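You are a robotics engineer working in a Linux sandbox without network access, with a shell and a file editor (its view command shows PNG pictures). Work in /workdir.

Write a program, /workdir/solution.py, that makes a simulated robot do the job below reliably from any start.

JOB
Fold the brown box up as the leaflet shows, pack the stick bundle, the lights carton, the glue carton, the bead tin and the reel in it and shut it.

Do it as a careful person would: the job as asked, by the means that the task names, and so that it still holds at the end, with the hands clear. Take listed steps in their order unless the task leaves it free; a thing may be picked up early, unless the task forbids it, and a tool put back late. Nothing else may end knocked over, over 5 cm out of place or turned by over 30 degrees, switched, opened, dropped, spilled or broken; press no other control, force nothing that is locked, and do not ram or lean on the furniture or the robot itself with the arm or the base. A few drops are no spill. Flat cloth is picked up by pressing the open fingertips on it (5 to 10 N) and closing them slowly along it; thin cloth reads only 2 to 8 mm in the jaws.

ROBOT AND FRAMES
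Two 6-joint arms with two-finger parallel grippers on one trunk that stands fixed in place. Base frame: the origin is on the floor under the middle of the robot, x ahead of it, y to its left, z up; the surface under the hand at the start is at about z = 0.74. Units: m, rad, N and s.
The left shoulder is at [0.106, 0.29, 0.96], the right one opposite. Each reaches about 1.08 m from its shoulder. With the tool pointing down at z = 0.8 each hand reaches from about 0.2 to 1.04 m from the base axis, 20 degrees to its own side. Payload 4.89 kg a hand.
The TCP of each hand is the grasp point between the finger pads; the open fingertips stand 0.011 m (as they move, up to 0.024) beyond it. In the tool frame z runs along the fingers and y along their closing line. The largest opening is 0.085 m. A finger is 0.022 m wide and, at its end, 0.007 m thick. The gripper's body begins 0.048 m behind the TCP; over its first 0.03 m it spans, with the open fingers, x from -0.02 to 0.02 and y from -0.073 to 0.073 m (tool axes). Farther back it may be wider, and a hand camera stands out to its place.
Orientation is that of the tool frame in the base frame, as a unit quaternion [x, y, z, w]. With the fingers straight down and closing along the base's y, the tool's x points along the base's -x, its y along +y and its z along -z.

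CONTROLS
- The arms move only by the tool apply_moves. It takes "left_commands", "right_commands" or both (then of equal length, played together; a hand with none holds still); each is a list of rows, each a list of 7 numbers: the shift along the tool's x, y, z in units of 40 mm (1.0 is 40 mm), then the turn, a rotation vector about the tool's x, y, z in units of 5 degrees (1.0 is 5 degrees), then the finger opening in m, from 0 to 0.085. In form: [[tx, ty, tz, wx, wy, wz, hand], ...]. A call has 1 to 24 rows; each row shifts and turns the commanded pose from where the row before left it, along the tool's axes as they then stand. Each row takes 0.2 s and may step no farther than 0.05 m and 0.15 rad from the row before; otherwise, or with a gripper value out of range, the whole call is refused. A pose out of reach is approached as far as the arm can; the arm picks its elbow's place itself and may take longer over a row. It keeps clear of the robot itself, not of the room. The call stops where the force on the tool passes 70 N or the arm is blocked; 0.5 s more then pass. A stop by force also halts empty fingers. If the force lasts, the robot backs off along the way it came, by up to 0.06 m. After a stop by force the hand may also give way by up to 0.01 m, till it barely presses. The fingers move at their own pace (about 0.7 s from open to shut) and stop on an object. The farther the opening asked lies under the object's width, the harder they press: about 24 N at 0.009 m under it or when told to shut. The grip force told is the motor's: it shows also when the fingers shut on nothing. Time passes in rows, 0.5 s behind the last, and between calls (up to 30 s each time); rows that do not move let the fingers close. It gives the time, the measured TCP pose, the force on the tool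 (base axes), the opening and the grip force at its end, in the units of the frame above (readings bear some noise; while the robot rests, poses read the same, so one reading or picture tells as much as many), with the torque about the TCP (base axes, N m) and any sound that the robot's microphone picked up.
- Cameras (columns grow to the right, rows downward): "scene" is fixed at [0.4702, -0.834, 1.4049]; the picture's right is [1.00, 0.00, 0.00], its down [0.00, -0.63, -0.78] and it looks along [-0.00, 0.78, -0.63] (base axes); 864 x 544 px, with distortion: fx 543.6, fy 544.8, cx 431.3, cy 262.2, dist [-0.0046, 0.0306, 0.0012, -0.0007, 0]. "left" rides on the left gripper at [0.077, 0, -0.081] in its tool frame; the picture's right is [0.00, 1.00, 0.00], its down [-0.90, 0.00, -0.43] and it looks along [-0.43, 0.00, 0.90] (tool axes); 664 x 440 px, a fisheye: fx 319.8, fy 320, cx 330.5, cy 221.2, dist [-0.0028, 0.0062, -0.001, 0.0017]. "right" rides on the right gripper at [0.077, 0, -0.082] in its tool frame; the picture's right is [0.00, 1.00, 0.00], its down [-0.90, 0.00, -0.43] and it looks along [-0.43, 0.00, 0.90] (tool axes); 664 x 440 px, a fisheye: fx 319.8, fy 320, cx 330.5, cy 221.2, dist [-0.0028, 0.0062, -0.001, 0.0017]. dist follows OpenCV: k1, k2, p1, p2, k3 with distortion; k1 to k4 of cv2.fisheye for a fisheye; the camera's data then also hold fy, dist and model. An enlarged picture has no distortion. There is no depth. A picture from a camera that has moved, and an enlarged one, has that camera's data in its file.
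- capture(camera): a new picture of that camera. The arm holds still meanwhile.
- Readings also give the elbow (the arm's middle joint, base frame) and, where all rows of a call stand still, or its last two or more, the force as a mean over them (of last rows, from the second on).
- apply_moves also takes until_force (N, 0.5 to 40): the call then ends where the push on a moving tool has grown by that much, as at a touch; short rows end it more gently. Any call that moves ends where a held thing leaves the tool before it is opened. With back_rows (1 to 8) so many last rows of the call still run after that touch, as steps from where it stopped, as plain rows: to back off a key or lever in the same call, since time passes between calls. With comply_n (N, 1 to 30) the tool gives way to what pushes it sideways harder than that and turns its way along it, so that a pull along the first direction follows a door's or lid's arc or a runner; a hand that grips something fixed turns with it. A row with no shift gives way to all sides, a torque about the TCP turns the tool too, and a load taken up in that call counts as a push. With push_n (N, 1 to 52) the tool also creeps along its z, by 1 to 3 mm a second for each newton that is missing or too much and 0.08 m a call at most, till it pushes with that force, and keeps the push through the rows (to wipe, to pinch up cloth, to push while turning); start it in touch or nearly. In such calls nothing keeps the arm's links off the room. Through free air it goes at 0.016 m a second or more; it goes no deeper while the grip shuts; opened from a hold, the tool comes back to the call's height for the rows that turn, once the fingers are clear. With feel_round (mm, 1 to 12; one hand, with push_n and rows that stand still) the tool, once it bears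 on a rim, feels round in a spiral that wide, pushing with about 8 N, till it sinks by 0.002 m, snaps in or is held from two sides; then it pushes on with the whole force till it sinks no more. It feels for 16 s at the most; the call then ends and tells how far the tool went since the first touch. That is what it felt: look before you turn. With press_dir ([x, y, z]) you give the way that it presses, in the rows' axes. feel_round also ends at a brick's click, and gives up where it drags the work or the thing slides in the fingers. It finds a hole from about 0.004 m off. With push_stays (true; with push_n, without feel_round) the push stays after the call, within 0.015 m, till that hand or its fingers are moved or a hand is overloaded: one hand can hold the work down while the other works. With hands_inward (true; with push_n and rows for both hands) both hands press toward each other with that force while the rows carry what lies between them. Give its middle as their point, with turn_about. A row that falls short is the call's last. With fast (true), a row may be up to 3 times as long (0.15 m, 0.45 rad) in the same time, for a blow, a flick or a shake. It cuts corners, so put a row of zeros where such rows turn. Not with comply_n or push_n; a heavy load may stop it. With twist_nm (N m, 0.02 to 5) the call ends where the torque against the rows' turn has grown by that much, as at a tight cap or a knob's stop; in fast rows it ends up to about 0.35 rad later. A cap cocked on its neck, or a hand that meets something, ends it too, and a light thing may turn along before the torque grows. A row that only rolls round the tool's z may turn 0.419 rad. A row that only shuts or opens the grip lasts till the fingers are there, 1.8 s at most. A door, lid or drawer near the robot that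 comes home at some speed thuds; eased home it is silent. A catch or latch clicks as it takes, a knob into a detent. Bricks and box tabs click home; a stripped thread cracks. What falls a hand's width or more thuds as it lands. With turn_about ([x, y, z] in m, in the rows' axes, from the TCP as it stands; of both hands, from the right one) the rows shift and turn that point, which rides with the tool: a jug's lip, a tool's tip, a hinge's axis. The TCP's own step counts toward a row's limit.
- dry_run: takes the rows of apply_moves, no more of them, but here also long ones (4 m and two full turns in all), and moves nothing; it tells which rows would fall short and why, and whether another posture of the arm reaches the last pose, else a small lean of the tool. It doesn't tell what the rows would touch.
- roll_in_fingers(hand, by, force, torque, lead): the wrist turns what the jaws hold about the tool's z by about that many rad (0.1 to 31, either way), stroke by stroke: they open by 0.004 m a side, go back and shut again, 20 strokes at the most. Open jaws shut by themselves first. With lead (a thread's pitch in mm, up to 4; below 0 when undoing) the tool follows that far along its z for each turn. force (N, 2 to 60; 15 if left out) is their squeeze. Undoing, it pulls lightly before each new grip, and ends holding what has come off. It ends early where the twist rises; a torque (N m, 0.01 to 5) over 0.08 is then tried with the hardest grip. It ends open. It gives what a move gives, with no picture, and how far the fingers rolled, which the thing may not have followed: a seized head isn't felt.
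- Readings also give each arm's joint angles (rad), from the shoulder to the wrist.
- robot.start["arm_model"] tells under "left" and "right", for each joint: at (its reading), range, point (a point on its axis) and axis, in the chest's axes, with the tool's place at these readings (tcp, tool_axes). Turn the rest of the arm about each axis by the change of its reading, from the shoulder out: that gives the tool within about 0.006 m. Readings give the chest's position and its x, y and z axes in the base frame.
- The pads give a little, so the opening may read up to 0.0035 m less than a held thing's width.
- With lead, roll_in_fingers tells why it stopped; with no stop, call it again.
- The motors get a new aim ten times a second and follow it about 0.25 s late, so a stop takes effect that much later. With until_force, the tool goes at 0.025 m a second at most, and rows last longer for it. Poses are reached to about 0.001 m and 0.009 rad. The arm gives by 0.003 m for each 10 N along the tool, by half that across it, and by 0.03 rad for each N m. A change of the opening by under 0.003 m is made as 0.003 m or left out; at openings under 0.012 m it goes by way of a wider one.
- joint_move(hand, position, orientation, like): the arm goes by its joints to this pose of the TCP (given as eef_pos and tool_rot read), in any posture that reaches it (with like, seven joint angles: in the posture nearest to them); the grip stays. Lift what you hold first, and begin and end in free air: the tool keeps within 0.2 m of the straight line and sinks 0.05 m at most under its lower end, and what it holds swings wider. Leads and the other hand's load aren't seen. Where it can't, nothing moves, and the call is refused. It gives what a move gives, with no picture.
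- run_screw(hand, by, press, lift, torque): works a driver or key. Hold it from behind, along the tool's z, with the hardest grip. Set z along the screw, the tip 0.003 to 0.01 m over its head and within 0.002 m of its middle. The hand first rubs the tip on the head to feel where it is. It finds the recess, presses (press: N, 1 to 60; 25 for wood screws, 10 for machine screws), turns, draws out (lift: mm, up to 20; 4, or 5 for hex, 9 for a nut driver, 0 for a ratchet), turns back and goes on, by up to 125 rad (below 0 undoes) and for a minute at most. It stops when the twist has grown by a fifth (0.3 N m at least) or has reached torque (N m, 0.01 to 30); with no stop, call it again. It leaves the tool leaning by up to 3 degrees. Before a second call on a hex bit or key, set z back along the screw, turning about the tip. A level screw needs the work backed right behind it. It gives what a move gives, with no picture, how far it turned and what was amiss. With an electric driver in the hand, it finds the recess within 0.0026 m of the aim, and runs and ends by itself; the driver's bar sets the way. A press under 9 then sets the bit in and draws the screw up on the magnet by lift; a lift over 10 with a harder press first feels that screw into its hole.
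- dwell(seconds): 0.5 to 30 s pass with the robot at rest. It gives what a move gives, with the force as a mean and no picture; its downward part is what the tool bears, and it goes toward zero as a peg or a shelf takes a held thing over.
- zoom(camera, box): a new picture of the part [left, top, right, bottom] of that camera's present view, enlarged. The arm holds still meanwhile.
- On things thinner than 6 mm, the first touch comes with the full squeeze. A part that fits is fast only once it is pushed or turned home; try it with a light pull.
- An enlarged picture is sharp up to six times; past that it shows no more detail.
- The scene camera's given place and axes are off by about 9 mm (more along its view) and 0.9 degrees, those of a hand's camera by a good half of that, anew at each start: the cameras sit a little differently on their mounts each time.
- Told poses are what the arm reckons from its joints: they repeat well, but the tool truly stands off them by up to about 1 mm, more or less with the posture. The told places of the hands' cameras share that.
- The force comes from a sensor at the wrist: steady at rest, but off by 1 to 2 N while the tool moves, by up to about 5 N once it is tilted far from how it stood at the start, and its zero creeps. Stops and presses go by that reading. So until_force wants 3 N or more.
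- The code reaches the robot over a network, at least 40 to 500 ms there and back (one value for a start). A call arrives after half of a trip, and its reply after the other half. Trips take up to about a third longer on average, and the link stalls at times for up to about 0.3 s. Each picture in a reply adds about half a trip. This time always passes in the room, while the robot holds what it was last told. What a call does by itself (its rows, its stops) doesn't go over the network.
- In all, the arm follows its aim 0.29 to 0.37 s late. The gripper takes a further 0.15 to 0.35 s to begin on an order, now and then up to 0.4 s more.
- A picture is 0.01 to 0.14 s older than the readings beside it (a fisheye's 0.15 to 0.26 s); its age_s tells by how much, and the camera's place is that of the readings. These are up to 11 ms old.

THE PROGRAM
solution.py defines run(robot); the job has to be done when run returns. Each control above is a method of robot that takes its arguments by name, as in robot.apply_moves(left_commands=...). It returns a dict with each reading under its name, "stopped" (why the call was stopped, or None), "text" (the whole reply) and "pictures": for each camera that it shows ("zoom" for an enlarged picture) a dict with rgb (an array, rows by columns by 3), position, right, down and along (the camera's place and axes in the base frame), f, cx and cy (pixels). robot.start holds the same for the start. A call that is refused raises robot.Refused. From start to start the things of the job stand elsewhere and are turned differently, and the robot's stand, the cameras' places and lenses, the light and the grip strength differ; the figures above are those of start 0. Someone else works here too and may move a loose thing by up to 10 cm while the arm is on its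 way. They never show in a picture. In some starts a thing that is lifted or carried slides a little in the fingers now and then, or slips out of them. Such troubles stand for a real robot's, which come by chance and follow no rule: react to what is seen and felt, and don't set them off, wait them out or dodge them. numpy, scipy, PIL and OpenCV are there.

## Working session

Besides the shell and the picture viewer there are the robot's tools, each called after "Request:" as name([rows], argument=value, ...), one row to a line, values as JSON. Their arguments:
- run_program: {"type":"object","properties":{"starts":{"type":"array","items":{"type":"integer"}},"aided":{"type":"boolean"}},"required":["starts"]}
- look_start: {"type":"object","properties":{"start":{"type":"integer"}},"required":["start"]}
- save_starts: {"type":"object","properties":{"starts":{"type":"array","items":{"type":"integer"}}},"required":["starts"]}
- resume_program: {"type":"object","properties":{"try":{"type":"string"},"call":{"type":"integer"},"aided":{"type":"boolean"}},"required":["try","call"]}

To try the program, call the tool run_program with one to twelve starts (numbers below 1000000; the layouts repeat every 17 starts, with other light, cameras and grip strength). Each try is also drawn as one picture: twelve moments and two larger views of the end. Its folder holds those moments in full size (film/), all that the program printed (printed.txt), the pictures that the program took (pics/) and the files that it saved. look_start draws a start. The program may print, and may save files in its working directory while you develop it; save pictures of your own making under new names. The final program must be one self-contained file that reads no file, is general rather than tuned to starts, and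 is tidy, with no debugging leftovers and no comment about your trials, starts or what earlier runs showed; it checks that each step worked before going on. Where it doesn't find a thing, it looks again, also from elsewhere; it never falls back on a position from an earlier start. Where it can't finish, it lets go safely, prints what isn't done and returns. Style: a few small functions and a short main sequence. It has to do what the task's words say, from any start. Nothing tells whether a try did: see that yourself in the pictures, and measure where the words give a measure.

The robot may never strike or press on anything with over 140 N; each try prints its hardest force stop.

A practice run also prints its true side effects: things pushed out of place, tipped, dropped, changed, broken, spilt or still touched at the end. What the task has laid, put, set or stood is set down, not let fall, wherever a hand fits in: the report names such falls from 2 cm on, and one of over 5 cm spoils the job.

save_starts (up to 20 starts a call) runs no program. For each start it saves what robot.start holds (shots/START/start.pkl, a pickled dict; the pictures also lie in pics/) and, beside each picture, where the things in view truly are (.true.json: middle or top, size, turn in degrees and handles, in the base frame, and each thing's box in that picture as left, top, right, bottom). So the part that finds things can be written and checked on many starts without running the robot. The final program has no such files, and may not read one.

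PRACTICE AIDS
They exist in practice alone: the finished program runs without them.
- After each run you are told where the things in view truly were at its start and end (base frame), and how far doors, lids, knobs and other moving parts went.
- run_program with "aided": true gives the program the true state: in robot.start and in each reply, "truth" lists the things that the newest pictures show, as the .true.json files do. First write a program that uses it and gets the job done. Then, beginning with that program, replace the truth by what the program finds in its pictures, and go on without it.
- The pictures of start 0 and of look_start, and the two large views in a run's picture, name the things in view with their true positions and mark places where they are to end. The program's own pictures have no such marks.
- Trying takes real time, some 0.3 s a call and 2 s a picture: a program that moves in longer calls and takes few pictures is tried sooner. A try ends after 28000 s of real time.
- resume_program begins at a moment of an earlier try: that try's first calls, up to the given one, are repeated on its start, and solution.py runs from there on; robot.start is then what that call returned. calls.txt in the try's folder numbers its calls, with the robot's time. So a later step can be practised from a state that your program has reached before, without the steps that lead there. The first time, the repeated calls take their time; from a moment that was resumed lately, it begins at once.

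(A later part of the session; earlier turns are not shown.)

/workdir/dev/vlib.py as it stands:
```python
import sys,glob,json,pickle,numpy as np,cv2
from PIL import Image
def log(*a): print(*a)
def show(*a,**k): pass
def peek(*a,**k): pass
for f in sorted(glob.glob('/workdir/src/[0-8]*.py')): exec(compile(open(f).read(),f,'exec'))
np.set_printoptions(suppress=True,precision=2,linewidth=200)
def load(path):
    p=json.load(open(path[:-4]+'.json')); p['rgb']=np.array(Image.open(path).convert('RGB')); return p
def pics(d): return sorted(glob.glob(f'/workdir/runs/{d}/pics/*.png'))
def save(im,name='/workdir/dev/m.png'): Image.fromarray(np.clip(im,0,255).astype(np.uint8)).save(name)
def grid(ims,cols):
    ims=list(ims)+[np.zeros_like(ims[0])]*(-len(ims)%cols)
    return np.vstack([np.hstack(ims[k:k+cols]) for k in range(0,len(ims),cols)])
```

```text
truly, at the start (base frame, m): brown box middle [0.443, -0.121, 0.741], turned 157.0 degrees; stick bundle middle [0.672, 0.264, 0.754], turned -102.0 degrees; brown box inside top [0.443, -0.123, 0.743], turned 157.0 degrees; lights carton middle [0.602, 0.279, 0.754], turned -102.0 degrees; glue carton middle [0.537, 0.292, 0.753], turned -102.0 degrees; bead tin middle [0.48, 0.347, 0.753], turned -102.0 degrees; reel middle [0.463, 0.265, 0.754], turned -102.0 degrees; brown box left front ear middle [0.586, -0.06, 0.741], turned to -0.0 degrees (shut 90.0, open 0.0); brown box front wall middle [0.487, -0.018, 0.741], turned to -0.0 degrees (shut 90.0, open 0.0); brown box wall top middle [0.498, 0.009, 0.741], turned to -0.0 degrees (shut 90.0, open 0.0); brown box inner wall middle [0.51, 0.035, 0.741], turned to -0.0 degrees (shut 90.0, open 0.0); brown box left side middle [0.542, -0.163, 0.741], turned to -0.0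 degrees (shut 90.0, open 0.0); brown box leaflet middle [0.786, -0.112, 0.873], turned -75.0 degrees; brown box right front ear middle [0.389, 0.024, 0.741], turned to -0.0 degrees (shut 90.0, open 0.0); brown box right side middle [0.345, -0.08, 0.741], turned to -0.0 degrees (shut 90.0, open 0.0); green picking tray middle [0.574, 0.285, 0.745], turned -102.0 degrees
truly, at the end (base frame, m): brown box middle [0.54, -0.081, 0.741], turned 159.0 degrees; stick bundle middle [0.517, -0.135, 0.753], turned 159.0 degrees; brown box inside top [0.54, -0.083, 0.743], turned 159.0 degrees; lights carton middle [0.499, -0.054, 0.753], turned -111.0 degrees; glue carton middle [0.562, -0.07, 0.752], turned 159.0 degrees; bead tin middle [0.554, -0.104, 0.752], turned 148.0 degrees; reel middle [0.578, -0.036, 0.753], turned 148.0 degrees; green picking tray middle [0.574, 0.285, 0.745], turned -102.0 degrees; brown box wall top middle [0.57, -0.003, 0.792], turned to 92.3 degrees (shut 90.0, open 0.0); brown box front wall middle [0.571, 0.0, 0.767], turned to 89.5 degrees (shut 90.0, open 0.0); brown box right front ear middle [0.521, 0.015, 0.767], turned to 89.6 degrees (shut 90.0, open 0.0); brown box inner wall middle [0.568, -0.007, 0.767], turned to 86.9 degrees (shut 90.0, open 0.0); brown box lid flap middle [0.567, -0.011, 0.766], turned to 85.4 degrees (shut 90.0, open 0.0); brown box back wall middle [0.509, -0.163, 0.767], turned to 87.7 degrees (shut 90.0, open 0.0); brown box right back ear middle [0.461, -0.141, 0.767], turned to 89.5 degrees (shut 90.0, open 0.0); brown box left back ear middle [0.56, -0.178, 0.767], turned to 89.5 degrees (shut 90.0, open 0.0)
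truly, parts that move: brown box left front ear turns from 90 (shut) to 0 (open) degrees: -0 at the start, -13.8 to 146.4 on the way, 89.6 at the end; brown box front wall turns from 90 (shut) to 0 (open) degrees: -0 at the start, -0 to 92.7 on the way, 89.5 at the end; brown box wall top turns from 90 (shut) to 0 (open) degrees: -0 at the start, -0 to 95.2 on the way, 92.3 at the end; brown box inner wall turns from 90 (shut) to 0 (open) degrees: -0 at the start, -0 to 121.7 on the way, 86.9 at the end; brown box left side turns from 90 (shut) to 0 (open) degrees: -0 at the start, -0 to 141.2 on the way, 89.6 at the end; brown box right front ear turns from 90 (shut) to 0 (open) degrees: -0 at the start, -13.6 to 145.5 on the way, 89.6 at the end; brown box right side turns from 90 (shut) to 0 (open) degrees: -0 at the start, -0 to 141.2 on the way, 89.6 at the end; brown box lid flap turns from 90 (shut) to 0 (open) degrees: 0 at the start, 0 to 98.2 on the way, 85.4 at the end

start 222: the program ran to its end; ended at 1459 s after 560 calls; force stops 0; side effects: none; picture: runs/075_start222/film.png
truly, at the start (base frame, m): brown box middle [0.407, -0.21, 0.741], turned 165.0 degrees; stick bundle middle [0.338, 0.198, 0.754], turned 120.0 degrees; brown box inside top [0.407, -0.212, 0.743], turned 165.0 degrees; lights carton middle [0.401, 0.234, 0.754], turned 120.0 degrees; glue carton middle [0.458, 0.267, 0.753], turned 120.0 degrees; bead tin middle [0.537, 0.264, 0.753], turned 120.0 degrees; reel middle [0.495, 0.337, 0.754], turned 120.0 degrees; brown box leaflet middle [0.726, -0.197, 0.873], turned -94.0 degrees; brown box left front ear middle [0.539, -0.129, 0.741], turned to -0.0 degrees (shut 90.0, open 0.0); green picking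 tray middle [0.425, 0.248, 0.745], turned 120.0 degrees; brown box inner wall middle [0.451, -0.046, 0.741], turned to -0.0 degrees (shut 90.0, open 0.0); brown box wall top middle [0.443, -0.074, 0.741], turned to -0.0 degrees (shut 90.0, open 0.0); brown box front wall middle [0.436, -0.102, 0.741], turned to -0.0 degrees (shut 90.0, open 0.0); brown box left side middle [0.511, -0.238, 0.741], turned to -0.0 degrees (shut 90.0, open 0.0); brown box right front ear middle [0.333, -0.074, 0.741], turned to -0.0 degrees (shut 90.0, open 0.0); brown box right side middle [0.303, -0.183, 0.741], turned to -0.0 degrees (shut 90.0, open 0.0)
truly, at the end (base frame, m): brown box middle [0.524, -0.069, 0.741], turned 164.0 degrees; stick bundle middle [0.508, -0.124, 0.753], turned 165.0 degrees; brown box inside top [0.524, -0.07, 0.743], turned 164.0 degrees; lights carton middle [0.481, -0.042, 0.753], turned 74.0 degrees; glue carton middle [0.547, -0.053, 0.752], turned 165.0 degrees; bead tin middle [0.542, -0.087, 0.752], turned 15.0 degrees; reel middle [0.559, -0.018, 0.754], turned 15.0 degrees; brown box wall top middle [0.547, 0.012, 0.792], turned to 92.1 degrees (shut 90.0, open 0.0); green picking tray middle [0.425, 0.248, 0.745], turned 120.0 degrees; brown box lid flap middle [0.545, 0.004, 0.785], turned to 89.4 degrees (shut 90.0, open 0.0); brown box front wall middle [0.548, 0.015, 0.767], turned to 89.5 degrees (shut 90.0, open 0.0); brown box inner wall middle [0.546, 0.009, 0.767], turned to 88.3 degrees (shut 90.0, open 0.0); brown box back wall middle [0.5, -0.153, 0.767], turned to 87.2 degrees (shut 90.0, open 0.0); brown box right back ear middle [0.45, -0.134, 0.767], turned to 89.4 degrees (shut 90.0, open 0.0); brown box left back ear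 middle [0.552, -0.163, 0.767], turned to 89.4 degrees (shut 90.0, open 0.0); brown box lid middle [0.522, -0.076, 0.799], turned to 88.1 degrees (shut 90.0, open 0.0)
truly, parts that move: brown box left front ear turns from 90 (shut) to 0 (open) degrees: -0 at the start, -16.9 to 147.8 on the way, 89.6 at the end; brown box inner wall turns from 90 (shut) to 0 (open) degrees: -0 at the start, -0 to 121.5 on the way, 88.3 at the end; brown box wall top turns from 90 (shut) to 0 (open) degrees: -0 at the start, -0 to 95.2 on the way, 92.1 at the end; brown box front wall turns from 90 (shut) to 0 (open) degrees: -0 at the start, -0 to 92.2 on the way, 89.5 at the end; brown box left side turns from 90 (shut) to 0 (open) degrees: -0 at the start, -0 to 142.2 on the way, 89.5 at the end; brown box right front ear turns from 90 (shut) to 0 (open) degrees: -0 at the start, -13.4 to 144 on the way, 89.6 at the end; brown box right side turns from 90 (shut) to 0 (open) degrees: -0 at the start, -0 to 141 on the way, 89.5 at the end; brown box lid flap turns from 90 (shut) to 0 (open) degrees: 0 at the start, 0 to 97.2 on the way, 89.4 at the end

start 223: the program ran to its end; ended at 1422 s after 528 calls; force stops 0; side effects: none; picture: runs/075_start223/film.png
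truly, at the start (base frame, m): brown box middle [0.466, -0.19, 0.741], turned 164.0 degrees; stick bundle middle [0.431, 0.213, 0.754], turned 69.0 degrees; brown box inside top [0.465, -0.191, 0.743], turned 164.0 degrees; lights carton middle [0.498, 0.187, 0.754], turned 69.0 degrees; glue carton middle [0.559, 0.163, 0.753], turned 69.0 degrees; bead tin middle [0.606, 0.1, 0.753], turned 69.0 degrees; reel middle [0.637, 0.178, 0.754], turned 69.0 degrees; brown box leaflet middle [0.776, -0.243, 0.873], turned -98.0 degrees; brown box left side middle [0.569, -0.219, 0.741], turned to -0.0 degrees (shut 90.0, open 0.0); brown box left front ear middle [0.6, -0.111, 0.741], turned to -0.0 degrees (shut 90.0, open 0.0); brown box left back ear middle [0.538, -0.327, 0.741], turned to 0.0 degrees (shut 90.0, open 0.0); brown box front wall middle [0.497, -0.082, 0.741], turned to -0.0 degrees (shut 90.0, open 0.0); brown box wall top middle [0.505, -0.054, 0.741], turned to -0.0 degrees (shut 90.0, open 0.0); green picking tray middle [0.524, 0.177, 0.745], turned 69.0 degrees; brown box inner wall middle [0.513, -0.027, 0.741], turned to -0.0 degrees (shut 90.0, open 0.0); brown box back wall middle [0.435, -0.297, 0.741], turned to -0.0 degrees (shut 90.0, open 0.0)
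truly, at the end (base frame, m): brown box middle [0.55, -0.183, 0.741], turned 164.0 degrees; stick bundle middle [0.532, -0.238, 0.753], turned -16.0 degrees; brown box inside top [0.549, -0.184, 0.743], turned 164.0 degrees; lights carton middle [0.507, -0.158, 0.753], turned 73.0 degrees; glue carton middle [0.572, -0.17, 0.752], turned -16.0 degrees; bead tin middle [0.565, -0.205, 0.752], turned -37.0 degrees; reel middle [0.581, -0.137, 0.753], turned -37.0 degrees; green picking tray middle [0.524, 0.177, 0.745], turned 69.0 degrees; brown box wall top middle [0.572, -0.102, 0.792], turned to 92.6 degrees (shut 90.0, open 0.0); brown box front wall middle [0.573, -0.099, 0.767], turned to 89.5 degrees (shut 90.0, open 0.0); brown box right front ear middle [0.522, -0.088, 0.767], turned to 89.6 degrees (shut 90.0, open 0.0); brown box inner wall middle [0.571, -0.106, 0.767], turned to 86.6 degrees (shut 90.0, open 0.0); brown box lid flap middle [0.57, -0.11, 0.766], turned to 85.6 degrees (shut 90.0, open 0.0); brown box back wall middle [0.526, -0.267, 0.767], turned to 87.7 degrees (shut 90.0, open 0.0); brown box right back ear middle [0.476, -0.249, 0.767], turned to 89.5 degrees (shut 90.0, open 0.0); brown box left back ear middle [0.578, -0.277, 0.767], turned to 89.4 degrees (shut 90.0, open 0.0)
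truly, parts that move: brown box left side turns from 90 (shut) to 0 (open) degrees: -0 at the start, -0 to 140.7 on the way, 89.6 at the end; brown box left front ear turns from 90 (shut) to 0 (open) degrees: -0 at the start, -12.6 to 146.7 on the way, 89.6 at the end; brown box left back ear turns from 90 (shut) to 0 (open) degrees: 0 at the start, -12.6 to 145.6 on the way, 89.4 at the end; brown box front wall turns from 90 (shut) to 0 (open) degrees: -0 at the start, -0 to 93.2 on the way, 89.5 at the end; brown box wall top turns from 90 (shut) to 0 (open) degrees: -0 at the start, -0 to 94.8 on the way, 92.6 at the end; brown box inner wall turns from 90 (shut) to 0 (open) degrees: -0 at the start, -0 to 119.1 on the way, 86.6 at the end; brown box back wall turns from 90 (shut) to 0 (open) degrees: -0 at the start, -0.1 to 90.5 on the way, 87.7 at the end; brown box lid flap turns from 90 (shut) to 0 (open) degrees: 0 at the start, 0 to 98.3 on the way, 85.6 at the end

start 224: the program ran to its end; ended at 1419 s after 592 calls; force stops 0; side effects: none; picture: runs/075_start224/film.png
truly, at the start (base frame, m): brown box middle [0.384, -0.048, 0.741], turned -150.0 degrees; stick bundle middle [0.342, 0.316, 0.754], turned 65.0 degrees; brown box inside top [0.385, -0.05, 0.743], turned -150.0 degrees; lights carton middle [0.407, 0.285, 0.754], turned 65.0 degrees; glue carton middle [0.467, 0.256, 0.753], turned 65.0 degrees; bead tin middle [0.509, 0.19, 0.753], turned 65.0 degrees; reel middle [0.545, 0.265, 0.754], turned 65.0 degrees; brown box leaflet middle [0.752, -0.021, 0.873], turned -94.0 degrees; brown box left side middle [0.477, 0.005, 0.741], turned to -0.0 degrees (shut 90.0, open 0.0); brown box left back ear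 middle [0.533, -0.092, 0.741], turned to 0.0 degrees (shut 90.0, open 0.0); brown box left front ear middle [0.421, 0.103, 0.741], turned to -0.0 degrees (shut 90.0, open 0.0); brown box back wall middle [0.44, -0.146, 0.741], turned to -0.0 degrees (shut 90.0, open 0.0); brown box left lid wing middle [0.579, -0.193, 0.741], turned to 0.0 degrees (shut 90.0, open 0.0); green picking tray middle [0.432, 0.273, 0.745], turned 65.0 degrees; brown box front wall middle [0.328, 0.049, 0.741], turned to -0.0 degrees (shut 90.0, open 0.0); brown box lid middle [0.493, -0.238, 0.741], turned to 0.0 degrees (shut 90.0, open 0.0)
truly, at the end (base frame, m): brown box middle [0.454, -0.151, 0.741], turned -149.0 degrees; stick bundle middle [0.484, -0.202, 0.753], turned 31.0 degrees; brown box inside top [0.454, -0.153, 0.743], turned -149.0 degrees; lights carton middle [0.383, 0.338, 0.754], turned 60.0 degrees; glue carton middle [0.467, 0.256, 0.753], turned 65.0 degrees; bead tin middle [0.509, 0.19, 0.753], turned 65.0 degrees; reel middle [0.545, 0.265, 0.754], turned 65.0 degrees; brown box lid flap middle [0.588, -0.373, 0.887], turned to 55.9 degrees (shut 90.0, open 0.0); brown box right lid wing middle [0.486, -0.349, 0.836], turned to 94.3 degrees (shut 90.0, open 0.0); brown box lid middle [0.555, -0.317, 0.818], turned to 1.6 degrees (shut 90.0, open 0.0); brown box left lid wing middle [0.615, -0.27, 0.836], turned to 94.0 degrees (shut 90.0, open 0.0); green picking tray middle [0.432, 0.273, 0.745], turned 65.0 degrees; brown box back wall middle [0.51, -0.243, 0.756], turned to 34.5 degrees (shut 90.0, open 0.0); brown box right back ear middle [0.452, -0.252, 0.767], turned to 85.4 degrees (shut 90.0, open 0.0); brown box left back ear middle [0.543, -0.196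, 0.767], turned to 87.0 degrees (shut 90.0, open 0.0); brown box right side middle [0.384, -0.194, 0.767], turned to 89.5 degrees (shut 90.0, open 0.0)
truly, parts that move: brown box left side turns from 90 (shut) to 0 (open) degrees: -0 at the start, -0 to 140.7 on the way, 89.5 at the end; brown box left back ear turns from 90 (shut) to 0 (open) degrees: 0 at the start, -12.6 to 147.3 on the way, 87 at the end; brown box left front ear turns from 90 (shut) to 0 (open) degrees: -0 at the start, -12.6 to 145.4 on the way, 89.6 at the end; brown box back wall turns from 90 (shut) to 0 (open) degrees: -0 at the start, -0 to 90.5 on the way, 34.5 at the end; brown box left lid wing turns from 90 (shut) to 0 (open) degrees: 0 at the start, 0 to 157.2 on the way, 94 at the end; brown box front wall turns from 90 (shut) to 0 (open) degrees: -0 at the start, -0 to 92.5 on the way, 89.5 at the end; brown box lid turns from 90 (shut) to 0 (open) degrees: 0 at the start, -0.1 to 12.1 on the way, 1.6 at the end; brown box lid flap turns from 90 (shut) to 0 (open) degrees: 0 at the start, 0 to 96.1 on the way, 55.9 at the end
Not done: packing the lights carton, and all that follows (the lights carton was no longer where it had been seen)

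start 225: the program ran to its end; ended at 1238 s after 487 calls; force stops 0; side effects: none; picture: runs/075_start225/film.png
truly, at the start (base frame, m): brown box middle [0.435, -0.137, 0.741], turned -149.0 degrees; stick bundle middle [0.523, 0.383, 0.754], turned 16.0 degrees; brown box inside top [0.436, -0.139, 0.743], turned -149.0 degrees; lights carton middle [0.543, 0.313, 0.754], turned 16.0 degrees; glue carton middle [0.561, 0.25, 0.753], turned 16.0 degrees; bead tin middle [0.54, 0.174, 0.753], turned 16.0 degrees; reel middle [0.62, 0.197, 0.754], turned 16.0 degrees; brown box left side middle [0.527, -0.083, 0.741], turned to -0.0 degrees (shut 90.0, open 0.0); brown box left back ear middle [0.584, -0.179, 0.741], turned to 0.0 degrees (shut 90.0, open 0.0); brown box back wall middle [0.492, -0.234, 0.741], turned to -0.0 degrees (shut 90.0, open 0.0); brown box leaflet middle [0.797, -0.135, 0.873], turned -71.0 degrees; green picking tray middle [0.551, 0.287, 0.745], turned 16.0 degrees; brown box left front ear middle [0.47, 0.014, 0.741], turned to -0.0 degrees (shut 90.0, open 0.0); brown box left lid wing middle [0.632, -0.279, 0.741], turned to 0.0 degrees (shut 90.0, open 0.0); brown box front wall middle [0.378, -0.041, 0.741], turned to -0.0 degrees (shut 90.0, open 0.0); brown box lid middle [0.547, -0.326, 0.741], turned to 0.0 degrees (shut 90.0, open 0.0)
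truly, at the end (base frame, m): brown box middle [0.443, -0.14, 0.741], turned -149.0 degrees; stick bundle middle [0.475, -0.189, 0.753], turned 32.0 degrees; brown box inside top [0.444, -0.141, 0.743], turned -149.0 degrees; lights carton middle [0.401, -0.151, 0.753], turned -58.0 degrees; glue carton middle [0.451, -0.114, 0.752], turned 31.0 degrees; bead tin middle [0.472, -0.143, 0.752], turned -13.0 degrees; reel middle [0.433, -0.083, 0.753], turned -13.0 degrees; brown box wall top middle [0.4, -0.069, 0.792], turned to 92.6 degrees (shut 90.0, open 0.0); brown box front wall middle [0.398, -0.066, 0.767], turned to 89.5 degrees (shut 90.0, open 0.0); brown box right front ear middle [0.355, -0.096, 0.767], turned to 89.6 degrees (shut 90.0, open 0.0); brown box inner wall middle [0.402, -0.072, 0.767], turned to 86.6 degrees (shut 90.0, open 0.0); brown box lid flap middle [0.404, -0.076, 0.767], turned to 85.7 degrees (shut 90.0, open 0.0); brown box back wall middle [0.489, -0.215, 0.767], turned to 87.6 degrees (shut 90.0, open 0.0); brown box right back ear middle [0.441, -0.239, 0.767], turned to 89.4 degrees (shut 90.0, open 0.0); brown box left back ear middle [0.532, -0.184, 0.767], turned to 89.4 degrees (shut 90.0, open 0.0); brown box lid middle [0.447, -0.146, 0.79], turned to 94.0 degrees (shut 90.0, open 0.0)
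truly, parts that move: brown box left side turns from 90 (shut) to 0 (open) degrees: -0 at the start, -0 to 140 on the way, 89.6 at the end; brown box left back ear turns from 90 (shut) to 0 (open) degrees: 0 at the start, -11.2 to 147.7 on the way, 89.4 at the end; brown box back wall turns from 90 (shut) to 0 (open) degrees: -0 at the start, -0.1 to 90.5 on the way, 87.6 at the end; brown box left front ear turns from 90 (shut) to 0 (open) degrees: -0 at the start, -11.2 to 147.2 on the way, 89.6 at the end; brown box left lid wing turns from 90 (shut) to 0 (open) degrees: 0 at the start, 0 to 153.9 on the way, 91.7 at the end; brown box front wall turns from 90 (shut) to 0 (open) degrees: -0 at the start, -0 to 92.4 on the way, 89.5 at the end; brown box lid turns from 90 (shut) to 0 (open) degrees: 0 at the start, -0.2 to 94 on the way, 94 at the end; brown box lid flap turns from 90 (shut) to 0 (open) degrees: 0 at the start, 0 to 98.3 on the way, 85.7 at the end

start 226: the program ran to its end; ended at 1319 s after 529 calls; force stops 0; side effects: none; picture: runs/075_start226/film.png
truly, at the start (base frame, m): brown box middle [0.419, -0.325, 0.741], turned -172.0 degrees; stick bundle middle [0.511, 0.042, 0.754], turned -147.0 degrees; brown box inside top [0.419, -0.327, 0.743], turned -172.0 degrees; lights carton middle [0.473, 0.102, 0.754], turned -147.0 degrees; glue carton middle [0.437, 0.158, 0.753], turned -147.0 degrees; bead tin middle [0.437, 0.237, 0.753], turned -147.0 degrees; reel middle [0.366, 0.192, 0.754], turned -147.0 degrees; brown box left side middle [0.525, -0.311, 0.741], turned to -0.0 degrees (shut 90.0, open 0.0); brown box leaflet middle [0.782, -0.178, 0.873], turned -103.0 degrees; brown box left back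 ear middle [0.54, -0.421, 0.741], turned to 0.0 degrees (shut 90.0, open 0.0); brown box left front ear middle [0.509, -0.199, 0.741], turned to -0.0 degrees (shut 90.0, open 0.0); brown box back wall middle [0.434, -0.436, 0.741], turned to -0.0 degrees (shut 90.0, open 0.0); brown box front wall middle [0.403, -0.214, 0.741], turned to -0.0 degrees (shut 90.0, open 0.0); green picking tray middle [0.458, 0.126, 0.745], turned -147.0 degrees; brown box left lid wing middle [0.545, -0.533, 0.741], turned to 0.0 degrees (shut 90.0, open 0.0); brown box wall top middle [0.399, -0.185, 0.741], turned to -0.0 degrees (shut 90.0, open 0.0)
truly, at the end (base frame, m): brown box middle [0.506, -0.264, 0.741], turned -174.0 degrees; stick bundle middle [0.514, -0.324, 0.753], turned -174.0 degrees; brown box inside top [0.506, -0.266, 0.743], turned -174.0 degrees; lights carton middle [0.465, -0.257, 0.753], turned 96.0 degrees; glue carton middle [0.525, -0.244, 0.752], turned -174.0 degrees; bead tin middle [0.531, -0.278, 0.752], turned 129.0 degrees; reel middle [0.523, -0.207, 0.753], turned 129.0 degrees; green picking tray middle [0.458, 0.126, 0.745], turned -147.0 degrees; brown box wall top middle [0.497, -0.181, 0.792], turned to 92.2 degrees (shut 90.0, open 0.0); brown box front wall middle [0.497, -0.178, 0.767], turned to 89.5 degrees (shut 90.0, open 0.0); brown box right front ear middle [0.445, -0.186, 0.767], turned to 89.6 degrees (shut 90.0, open 0.0); brown box inner wall middle [0.498, -0.185, 0.767], turned to 87.0 degrees (shut 90.0, open 0.0); brown box lid flap middle [0.498, -0.189, 0.766], turned to 85.6 degrees (shut 90.0, open 0.0); brown box back wall middle [0.515, -0.351, 0.767], turned to 87.6 degrees (shut 90.0, open 0.0); brown box right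 back ear middle [0.462, -0.353, 0.767], turned to 89.4 degrees (shut 90.0, open 0.0); brown box left back ear middle [0.568, -0.341, 0.767], turned to 89.4 degrees (shut 90.0, open 0.0)
truly, parts that move: brown box left side turns from 90 (shut) to 0 (open) degrees: -0 at the start, -0 to 140.2 on the way, 89.6 at the end; brown box left back ear turns from 90 (shut) to 0 (open) degrees: 0 at the start, -11.7 to 147.2 on the way, 89.4 at the end; brown box left front ear turns from 90 (shut) to 0 (open) degrees: -0 at the start, -11.7 to 147.8 on the way, 89.6 at the end; brown box back wall turns from 90 (shut) to 0 (open) degrees: -0 at the start, -0 to 90.5 on the way, 87.6 at the end; brown box front wall turns from 90 (shut) to 0 (open) degrees: -0 at the start, -0 to 91.9 on the way, 89.5 at the end; brown box left lid wing turns from 90 (shut) to 0 (open) degrees: 0 at the start, 0 to 157.5 on the way, 93.6 at the end; brown box wall top turns from 90 (shut) to 0 (open) degrees: -0 at the start, -0 to 94.1 on the way, 92.2 at the end; brown box lid flap turns from 90 (shut) to 0 (open) degrees: 0 at the start, 0 to 97.2 on the way, 85.6 at the end

start 227: the program ran to its end; ended at 1655 s after 734 calls; force stops 0; side effects: none; picture: runs/075_start227/film.png
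truly, at the start (base frame, m): brown box middle [0.327, -0.289, 0.741], turned 175.0 degrees; stick bundle middle [0.464, -0.006, 0.754], turned -160.0 degrees; brown box inside top [0.327, -0.291, 0.743], turned 175.0 degrees; lights carton middle [0.439, 0.062, 0.754], turned -160.0 degrees; glue carton middle [0.417, 0.124, 0.753], turned -160.0 degrees; bead tin middle [0.433, 0.201, 0.753], turned -160.0 degrees; reel middle [0.354, 0.172, 0.754], turned -160.0 degrees; brown box leaflet middle [0.707, -0.156, 0.873], turned -94.0 degrees; brown box left side middle [0.434, -0.299, 0.741], turned to -0.0 degrees (shut 90.0, open 0.0); brown box left back ear middle [0.424, -0.41, 0.741], turned to 0.0 degrees (shut 90.0, open 0.0); green picking tray middle [0.43, 0.088, 0.745], turned -160.0 degrees; brown box left front ear middle [0.444, -0.187, 0.741], turned to -0.0 degrees (shut 90.0, open 0.0); brown box left lid wing middle [0.404, -0.52, 0.741], turned to 0.0 degrees (shut 90.0, open 0.0)
truly, at the end (base frame, m): brown box middle [0.513, -0.19, 0.741], turned 172.0 degrees; brown box inside top [0.513, -0.192, 0.743], turned 172.0 degrees; brown box wall top middle [0.524, -0.107, 0.792], turned to 92.9 degrees (shut 90.0, open 0.0); brown box lid middle [0.512, -0.197, 0.789], turned to 94.5 degrees (shut 90.0, open 0.0); brown box front wall middle [0.524, -0.104, 0.767], turned to 89.5 degrees (shut 90.0, open 0.0); brown box inner wall middle [0.524, -0.111, 0.767], turned to 87.0 degrees (shut 90.0, open 0.0); brown box lid flap middle [0.523, -0.115, 0.765], turned to 84.4 degrees (shut 90.0, open 0.0); brown box right lid wing middle [0.437, -0.184, 0.769], turned to 92.9 degrees (shut 90.0, open 0.0); brown box right side middle [0.432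, -0.179, 0.767], turned to 89.6 degrees (shut 90.0, open 0.0); brown box leaflet middle [0.707, -0.156, 0.873], turned -94.0 degrees; brown box left side middle [0.594, -0.201, 0.767], turned to 89.6 degrees (shut 90.0, open 0.0); brown box back wall middle [0.501, -0.277, 0.767], turned to 87.7 degrees (shut 90.0, open 0.0); green picking tray middle [0.43, 0.088, 0.745], turned -160.0 degrees
truly, parts that move: brown box left side turns from 90 (shut) to 0 (open) degrees: -0 at the start, -0 to 141.3 on the way, 89.6 at the end; brown box left back ear turns from 90 (shut) to 0 (open) degrees: 0 at the start, -14 to 144.1 on the way, 89.5 at the end; brown box left front ear turns from 90 (shut) to 0 (open) degrees: -0 at the start, -14 to 147.6 on the way, 89.6 at the end; brown box left lid wing turns from 90 (shut) to 0 (open) degrees: 0 at the start, 0 to 158.7 on the way, 94.3 at the end; brown box lid flap turns from 90 (shut) to 0 (open) degrees: 0 at the start, 0 to 99.5 on the way, 84.4 at the end; brown box lid turns from 90 (shut) to 0 (open) degrees: 0 at the start, -0.2 to 94.6 on the way, 94.5 at the end; brown box right lid wing turns from 90 (shut) to 0 (open) degrees: 0 at the start, 0 to 156 on the way, 92.9 at the end; brown box inner wall turns from 90 (shut) to 0 (open) degrees: -0 at the start, -0 to 121.5 on the way, 87 at the end
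Not done: shutting the lid, and all that follows (the box was not where it had been seen)

start 228: the program ran to its end; ended at 1831 s after 815 calls; force stops 0; side effects: stick bundle was let fall 2 cm into its place; picture: runs/075_start228/film.png
truly, at the start (base frame, m): brown box middle [0.427, -0.198, 0.741], turned 177.0 degrees; stick bundle middle [0.511, 0.184, 0.754], turned -166.0 degrees; brown box inside top [0.427, -0.2, 0.743], turned 177.0 degrees; lights carton middle [0.493, 0.253, 0.754], turned -166.0 degrees; glue carton middle [0.477, 0.317, 0.753], turned -166.0 degrees; bead tin middle [0.501, 0.393, 0.753], turned -166.0 degrees; reel middle [0.419, 0.372, 0.754], turned -166.0 degrees; brown box leaflet middle [0.681, -0.151, 0.873], turned -79.0 degrees; green picking tray middle [0.486, 0.281, 0.745], turned -166.0 degrees; brown box left front ear middle [0.54, -0.091, 0.741], turned to -0.0 degrees (shut 90.0, open 0.0); brown box left side middle [0.534, -0.204, 0.741], turned to -0.0 degrees (shut 90.0, open 0.0); brown box front wall middle [0.433, -0.086, 0.741], turned to -0.0 degrees (shut 90.0, open 0.0); brown box wall top middle [0.435, -0.057, 0.741], turned to -0.0 degrees (shut 90.0, open 0.0); brown box inner wall middle [0.436, -0.029, 0.741], turned to -0.0 degrees (shut 90.0, open 0.0); brown box left back ear middle [0.529, -0.315, 0.741], turned to 0.0 degrees (shut 90.0, open 0.0); brown box right front ear middle [0.326, -0.08, 0.741], turned to -0.0 degrees (shut 90.0, open 0.0)
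truly, at the end (base frame, m): brown box middle [0.427, -0.001, 0.741], turned -177.0 degrees; stick bundle middle [0.428, -0.061, 0.753], turned -177.0 degrees; brown box inside top [0.427, -0.003, 0.743], turned -177.0 degrees; lights carton middle [0.383, 0.01, 0.753], turned 93.0 degrees; glue carton middle [0.447, 0.02, 0.752], turned -177.0 degrees; bead tin middle [0.448, -0.016, 0.752], turned 106.0 degrees; reel middle [0.444, 0.053, 0.753], turned 107.0 degrees; green picking tray middle [0.486, 0.281, 0.745], turned -166.0 degrees; brown box wall top middle [0.423, 0.082, 0.792], turned to 92.6 degrees (shut 90.0, open 0.0); brown box front wall middle [0.423, 0.085, 0.767], turned to 89.5 degrees (shut 90.0, open 0.0); brown box right front ear middle [0.37, 0.079, 0.767], turned to 89.6 degrees (shut 90.0, open 0.0); brown box inner wall middle [0.423, 0.078, 0.767], turned to 86.6 degrees (shut 90.0, open 0.0); brown box lid flap middle [0.423, 0.074, 0.767], turned to 85.7 degrees (shut 90.0, open 0.0); brown box back wall middle [0.432, -0.089, 0.767], turned to 87.6 degrees (shut 90.0, open 0.0); brown box right back ear middle [0.378, -0.088, 0.767], turned to 89.4 degrees (shut 90.0, open 0.0); brown box left back ear middle [0.485, -0.082, 0.767], turned to 89.4 degrees (shut 90.0, open 0.0)
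truly, parts that move: brown box left front ear turns from 90 (shut) to 0 (open) degrees: -0 at the start, -13.2 to 145.5 on the way, 89.6 at the end; brown box left side turns from 90 (shut) to 0 (open) degrees: -0 at the start, -0 to 141 on the way, 89.6 at the end; brown box front wall turns from 90 (shut) to 0 (open) degrees: -0 at the start, -0 to 92.7 on the way, 89.5 at the end; brown box wall top turns from 90 (shut) to 0 (open) degrees: -0 at the start, -0 to 94.7 on the way, 92.6 at the end; brown box inner wall turns from 90 (shut) to 0 (open) degrees: -0 at the start, -0 to 110.6 on the way, 86.6 at the end; brown box left back ear turns from 90 (shut) to 0 (open) degrees: 0 at the start, -13.2 to 144.5 on the way, 89.4 at the end; brown box right front ear turns from 90 (shut) to 0 (open) degrees: -0 at the start, -12.8 to 147.3 on the way, 89.6 at the end; brown box lid flap turns from 90 (shut) to 0 (open) degrees: 0 at the start, 0 to 96.9 on the way, 85.7 at the end

start 229: the program ran to its end; ended at 1533 s after 627 calls; force stops 0; side effects: none; picture: runs/075_start229/film.png
truly, at the start (base frame, m): brown box middle [0.409, -0.099, 0.741], turned 174.0 degrees; stick bundle middle [0.314, 0.197, 0.754], turned 103.0 degrees; brown box inside top [0.409, -0.101, 0.743], turned 174.0 degrees; lights carton middle [0.384, 0.213, 0.754], turned 103.0 degrees; glue carton middle [0.448, 0.228, 0.753], turned 103.0 degrees; bead tin middle [0.523, 0.202, 0.753], turned 103.0 degrees; reel middle [0.504, 0.284, 0.754], turned 103.0 degrees; brown box leaflet middle [0.75, -0.083, 0.873], turned -78.0 degrees; green picking tray middle [0.411, 0.219, 0.745], turned 103.0 degrees; brown box left side middle [0.516, -0.11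, 0.741], turned to -0.0 degrees (shut 90.0, open 0.0); brown box left front ear middle [0.527, 0.002, 0.741], turned to -0.0 degrees (shut 90.0, open 0.0); brown box left back ear middle [0.504, -0.221, 0.741], turned to 0.0 degrees (shut 90.0, open 0.0); brown box front wall middle [0.421, 0.013, 0.741], turned to -0.0 degrees (shut 90.0, open 0.0); brown box wall top middle [0.423, 0.041, 0.741], turned to -0.0 degrees (shut 90.0, open 0.0); brown box inner wall middle [0.426, 0.07, 0.741], turned to -0.0 degrees (shut 90.0, open 0.0); brown box back wall middle [0.398, -0.211, 0.741], turned to -0.0 degrees (shut 90.0, open 0.0)
truly, at the end (base frame, m): brown box middle [0.5, -0.107, 0.741], turned 174.0 degrees; stick bundle middle [0.494, -0.168, 0.753], turned -6.0 degrees; brown box inside top [0.5, -0.109, 0.743], turned 174.0 degrees; lights carton middle [0.455, -0.092, 0.753], turned 84.0 degrees; glue carton middle [0.522, -0.092, 0.752], turned -6.0 degrees; bead tin middle [0.52, -0.127, 0.752], turned 7.0 degrees; reel middle [0.526, -0.057, 0.753], turned 6.0 degrees; green picking tray middle [0.411, 0.219, 0.745], turned 103.0 degrees; brown box wall top middle [0.508, -0.024, 0.792], turned to 92.3 degrees (shut 90.0, open 0.0); brown box front wall middle [0.509, -0.02, 0.767], turned to 89.5 degrees (shut 90.0, open 0.0); brown box right front ear middle [0.456, -0.019, 0.767], turned to 89.6 degrees (shut 90.0, open 0.0); brown box inner wall middle [0.508, -0.028, 0.767], turned to 86.9 degrees (shut 90.0, open 0.0); brown box lid flap middle [0.507, -0.032, 0.767], turned to 85.7 degrees (shut 90.0, open 0.0); brown box back wall middle [0.491, -0.194, 0.767], turned to 87.6 degrees (shut 90.0, open 0.0); brown box right back ear middle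 [0.439, -0.185, 0.767], turned to 89.5 degrees (shut 90.0, open 0.0); brown box left back ear middle [0.545, -0.195, 0.767], turned to 89.5 degrees (shut 90.0, open 0.0)
truly, parts that move: brown box left side turns from 90 (shut) to 0 (open) degrees: -0 at the start, -0 to 141 on the way, 89.6 at the end; brown box left front ear turns from 90 (shut) to 0 (open) degrees: -0 at the start, -13.3 to 146.5 on the way, 89.6 at the end; brown box left back ear turns from 90 (shut) to 0 (open) degrees: 0 at the start, -13.3 to 145.6 on the way, 89.5 at the end; brown box front wall turns from 90 (shut) to 0 (open) degrees: -0 at the start, -0 to 92.8 on the way, 89.5 at the end; brown box wall top turns from 90 (shut) to 0 (open) degrees: -0 at the start, -0 to 95 on the way, 92.3 at the end; brown box inner wall turns from 90 (shut) to 0 (open) degrees: -0 at the start, -0 to 121.4 on the way, 86.9 at the end; brown box back wall turns from 90 (shut) to 0 (open) degrees: -0 at the start, -0 to 90.5 on the way, 87.6 at the end; brown box lid flap turns from 90 (shut) to 0 (open) degrees: 0 at the start, 0 to 98.4 on the way, 85.7 at the end
```

```bash
cd /workdir
ls runs/075_start224 runs/075_start224/pics | head -30; ls runs/075_start224/pics | wc -l; tail -75 runs/075_start224/calls.txt | cut -c1-200; cat dev/d2.py
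```

```text
runs/075_start224:
calls.txt
film
film.png
pics
printed.txt
solution.py

runs/075_start224/pics:
000_left.json
000_left.png
000_right.json
000_right.png
000_scene.json
000_scene.png
004_left.json
004_left.png
006_right.json
006_right.png
010_left.json
010_left.png
012_right.json
012_right.png
020_right.json
020_right.png
026_left.json
026_left.png
030_left.json
030_left.png
035_left.json
182
518 1283.6 s apply_moves
519 1286.2 s apply_moves
520 1287.5 s dwell
521 1287.8 s capture
522 1291.3 s apply_moves
523 1292.5 s apply_moves
524 1293.8 s apply_moves
525 1295.0 s apply_moves
526 1298.7 s apply_moves
527 1302.3 s apply_moves
528 1303.6 s dwell
529 1303.9 s capture
530 1305.5 s apply_moves
531 1309.2 s apply_moves
532 1312.4 s apply_moves
533 1313.6 s dwell
534 1313.9 s capture
535 1316.9 s apply_moves
536 1318.2 s dwell
537 1318.4 s capture
538 1322.4 s apply_moves
539 1323.7 s dwell
540 1323.9 s capture
541 1325.8 s apply_moves
542 1328.5 s apply_moves
543 1329.7 s dwell
544 1330.1 s capture
545 1333.6 s apply_moves
546 1334.8 s apply_moves
547 1336.0 s apply_moves
548 1337.3 s apply_moves
549 1341.0 s apply_moves
550 1344.6 s apply_moves
551 1345.9 s dwell
552 1346.1 s capture
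553 1347.7 s apply_moves
554 1351.3 s apply_moves
555 1354.6 s apply_moves
556 1355.9 s dwell
557 1356.2 s capture
558 1359.2 s apply_moves
559 1360.4 s dwell
560 1360.7 s capture
561 1364.6 s apply_moves
562 1365.9 s dwell
563 1366.1 s capture
564 1368.1 s apply_moves
565 1370.7 s apply_moves
566 1372.0 s dwell
567 1372.2 s capture
568 1375.7 s apply_moves
569 1377.0 s apply_moves
570 1378.2 s apply_moves
571 1379.5 s apply_moves
572 1383.1 s apply_moves
573 1386.7 s apply_moves
574 1388.0 s dwell
575 1388.2 s capture
576 1389.9 s apply_moves
577 1393.5 s apply_moves
578 1396.8 s apply_moves
579 1398.0 s dwell
580 1398.3 s capture
581 1401.2 s apply_moves
582 1402.5 s dwell
583 1402.8 s capture
584 1406.7 s apply_moves
585 1408.0 s dwell
586 1408.2 s capture
587 1410.1 s apply_moves
588 1412.7 s apply_moves
589 1414.0 s dwell
590 1414.2 s capture
591 1417.7 s apply_moves
592 1418.9 s apply_moves
exec(open('/workdir/dev/vlib.py').read())
import os,types,re
def case(run,n):
    """view, box, truth of look number n"""
    d='/workdir/runs/'+run; P=[p for p in sorted(glob.glob(d+'/pics/*.png'),key=lambda p:int(os.path.basename(p).split('_')[0])) if '/000_' not in p]
    k=max(j for j in (int(p.split('look')[-1][:-4]) for p in glob.glob(d+'/look*.pkl')) if j<=n)
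    box=Box(types.SimpleNamespace(),pickle.load(open(d+'/place.pkl','rb'))); _,_,box.frame,box.angles,M=pickle.load(open(f'{d}/look{k}.pkl','rb'))
    T=pickle.load(open(d+'/truths.pkl','rb'))
    return View(load(P[n-1]),'left' if 'left' in P[n-1] else 'right',M),box,T[n-1]
```

View /workdir/runs/075_start224/film.png

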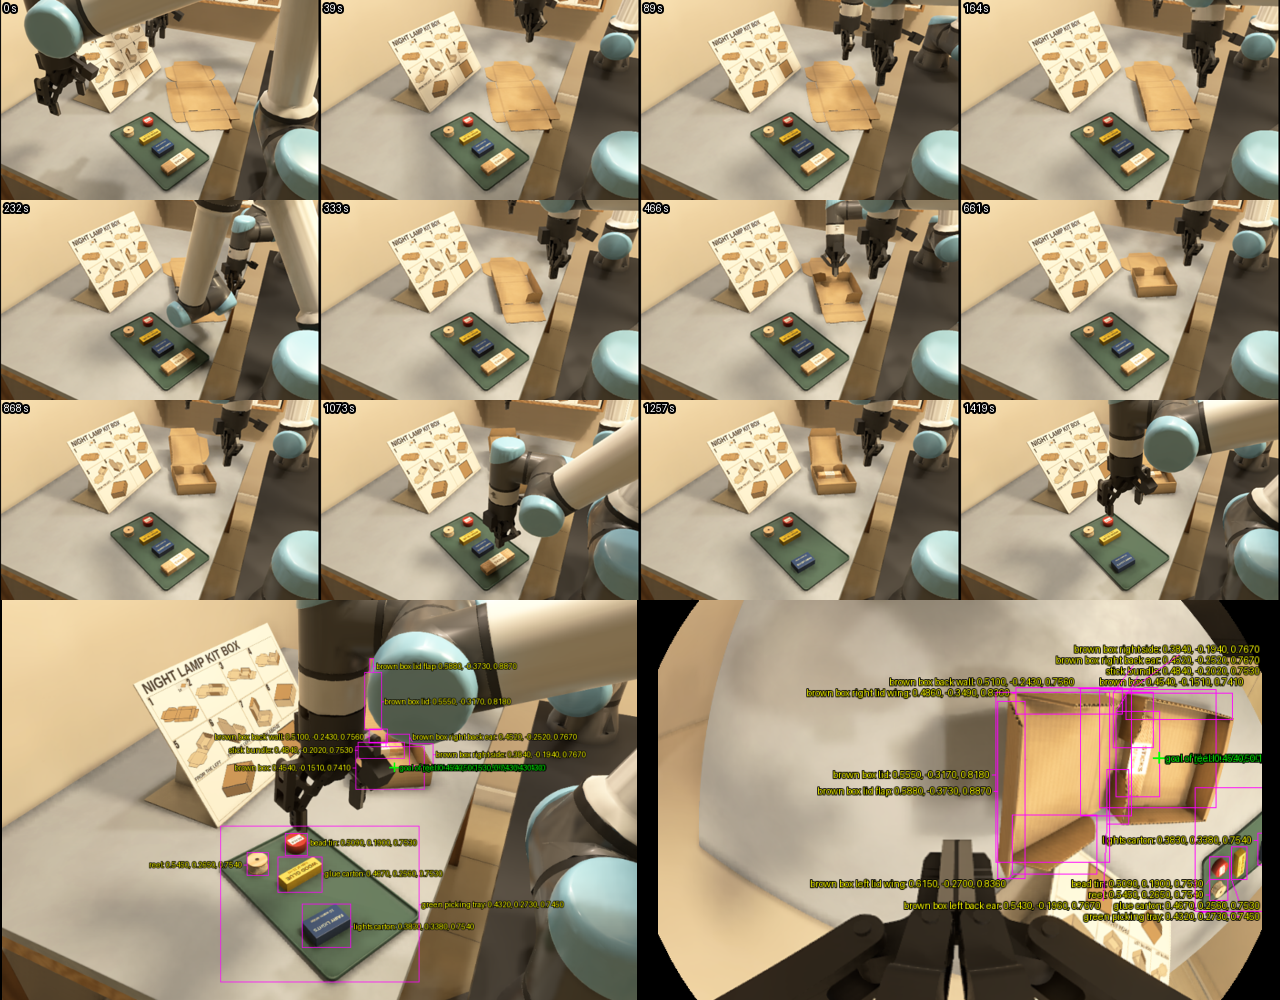

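```bash
cd /workdir && cat dev/vlib.py; ls runs/075_start224/pics/*.png | tail -42 | xargs -n1 basename | tr '\n' ' '; python3 - <<'EOF'
import cv2,glob,numpy as np
P=sorted(glob.glob('/workdir/runs/075_start224/pics/*_left.png'))
P=[p for p in P if int(p.split('/')[-1][:3])>=440][:9]
ims=[cv2.putText(cv2.resize(cv2.imread(p),(498,330)),p.split('/')[-1],(5,20),0,0.6,(0,0,255),2) for p in P]
cv2.imwrite('/tmp/a.png',np.vstack([np.hstack(ims[i:i+3]) for i in(0,3,6)]))
EOF
```

```text
import sys,glob,json,pickle,numpy as np,cv2
from PIL import Image
def log(*a): print(*a)
def show(*a,**k): pass
def peek(*a,**k): pass
for f in sorted(glob.glob('/workdir/src/[0-8]*.py')): exec(compile(open(f).read(),f,'exec'))
np.set_printoptions(suppress=True,precision=2,linewidth=200)
def load(path):
    p=json.load(open(path[:-4]+'.json')); p['rgb']=np.array(Image.open(path).convert('RGB')); return p
def pics(d): return sorted(glob.glob(f'/workdir/runs/{d}/pics/*.png'))
def save(im,name='/workdir/dev/m.png'): Image.fromarray(np.clip(im,0,255).astype(np.uint8)).save(name)
def grid(ims,cols):
    ims=list(ims)+[np.zeros_like(ims[0])]*(-len(ims)%cols)
    return np.vstack([np.hstack(ims[k:k+cols]) for k in range(0,len(ims),cols)])
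465_right.png 470_left.png 473_left.png 476_left.png 480_left.png 484_left.png 487_right.png 493_left.png 496_left.png 499_left.png 502_left.png 506_left.png 514_right.png 519_left.png 523_left.png 526_left.png 530_left.png 538_right.png 543_left.png 546_left.png 549_left.png 553_left.png 562_right.png 567_left.png 570_left.png 573_left.png 577_left.png 585_right.png 590_left.png 593_left.png 597_left.png 601_left.png 609_right.png 614_left.png 617_left.png 620_left.png 624_left.png 632_right.png 638_left.png 641_left.png 644_left.png 648_left.png 
```

View /tmp/a.png

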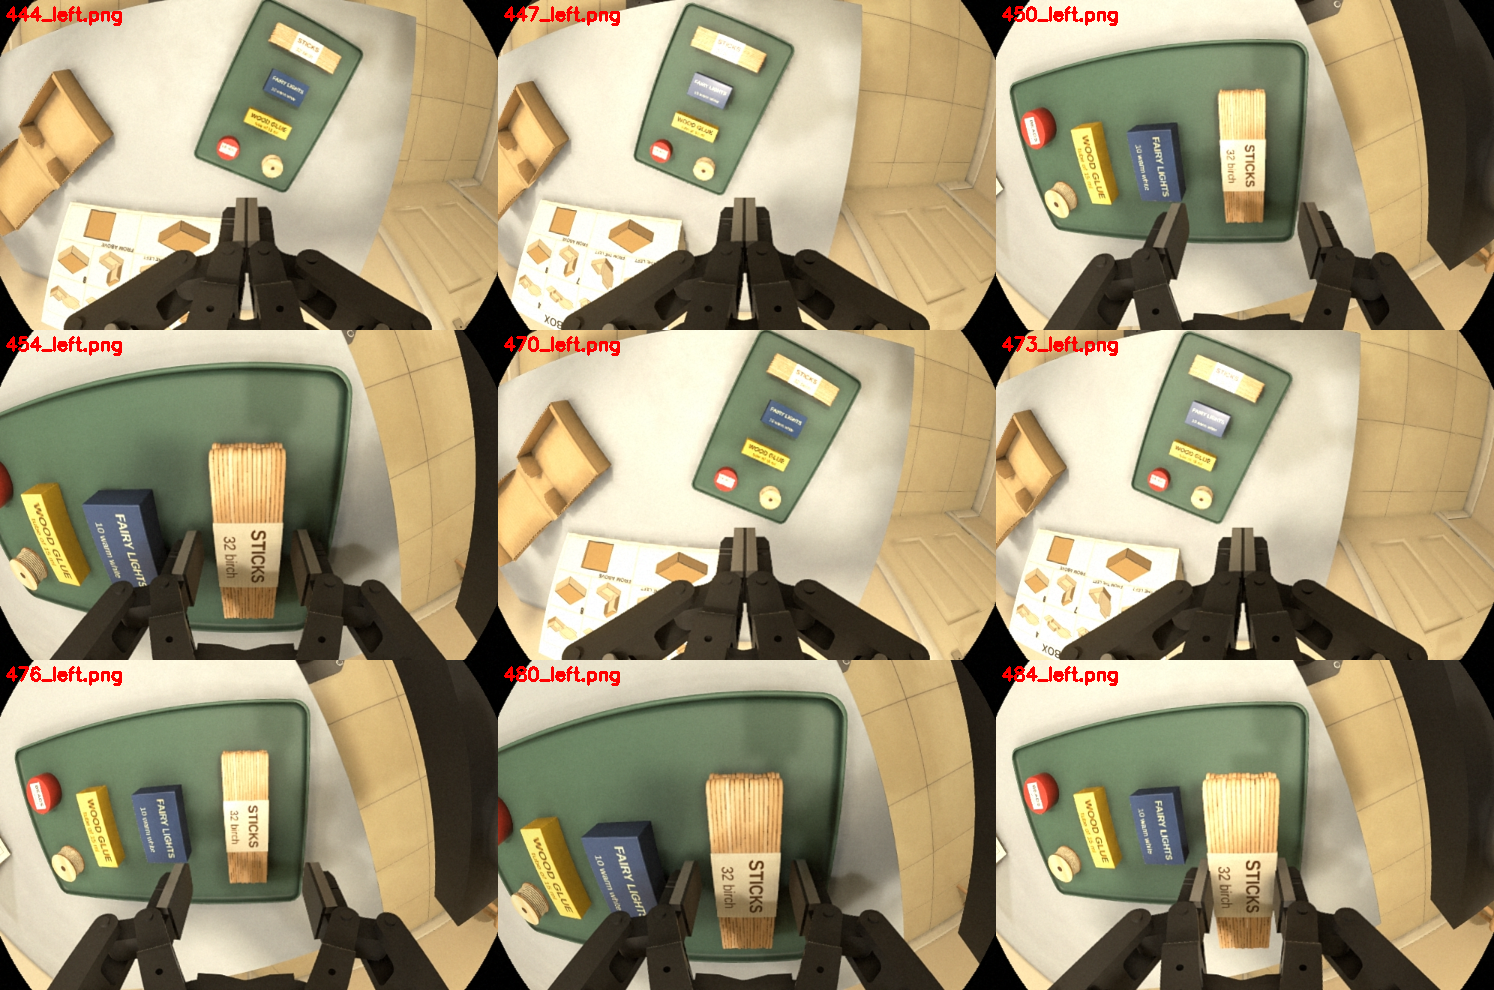

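```bash
cd /workdir && cat > dev/sheet.py <<'EOF'
import cv2,glob,sys,numpy as np
# sheet.py RUN from [count] [cam]
run,a=sys.argv[1],int(sys.argv[2]); n=int(sys.argv[3]) if len(sys.argv)>3 else 9; cam=sys.argv[4] if len(sys.argv)>4 else '*'
P=sorted(glob.glob(f'/workdir/runs/{run}/pics/*_{cam}.png'),key=lambda p:int(p.split('/')[-1].split('_')[0]))
P=[p for p in P if int(p.split('/')[-1].split('_')[0])>=a][:n]
ims=[cv2.putText(cv2.resize(cv2.imread(p),(498,330)),p.split('/')[-1],(5,20),0,0.6,(0,0,255),2) for p in P]
ims+=[ims[0]*0]*(-len(ims)%3)
cv2.imwrite('/tmp/a.png',np.vstack([np.hstack(ims[i:i+3]) for i in range(0,len(ims),3)]))
EOF
python3 dev/sheet.py 075_start224 493 9 left
```

```text
(no output)
```

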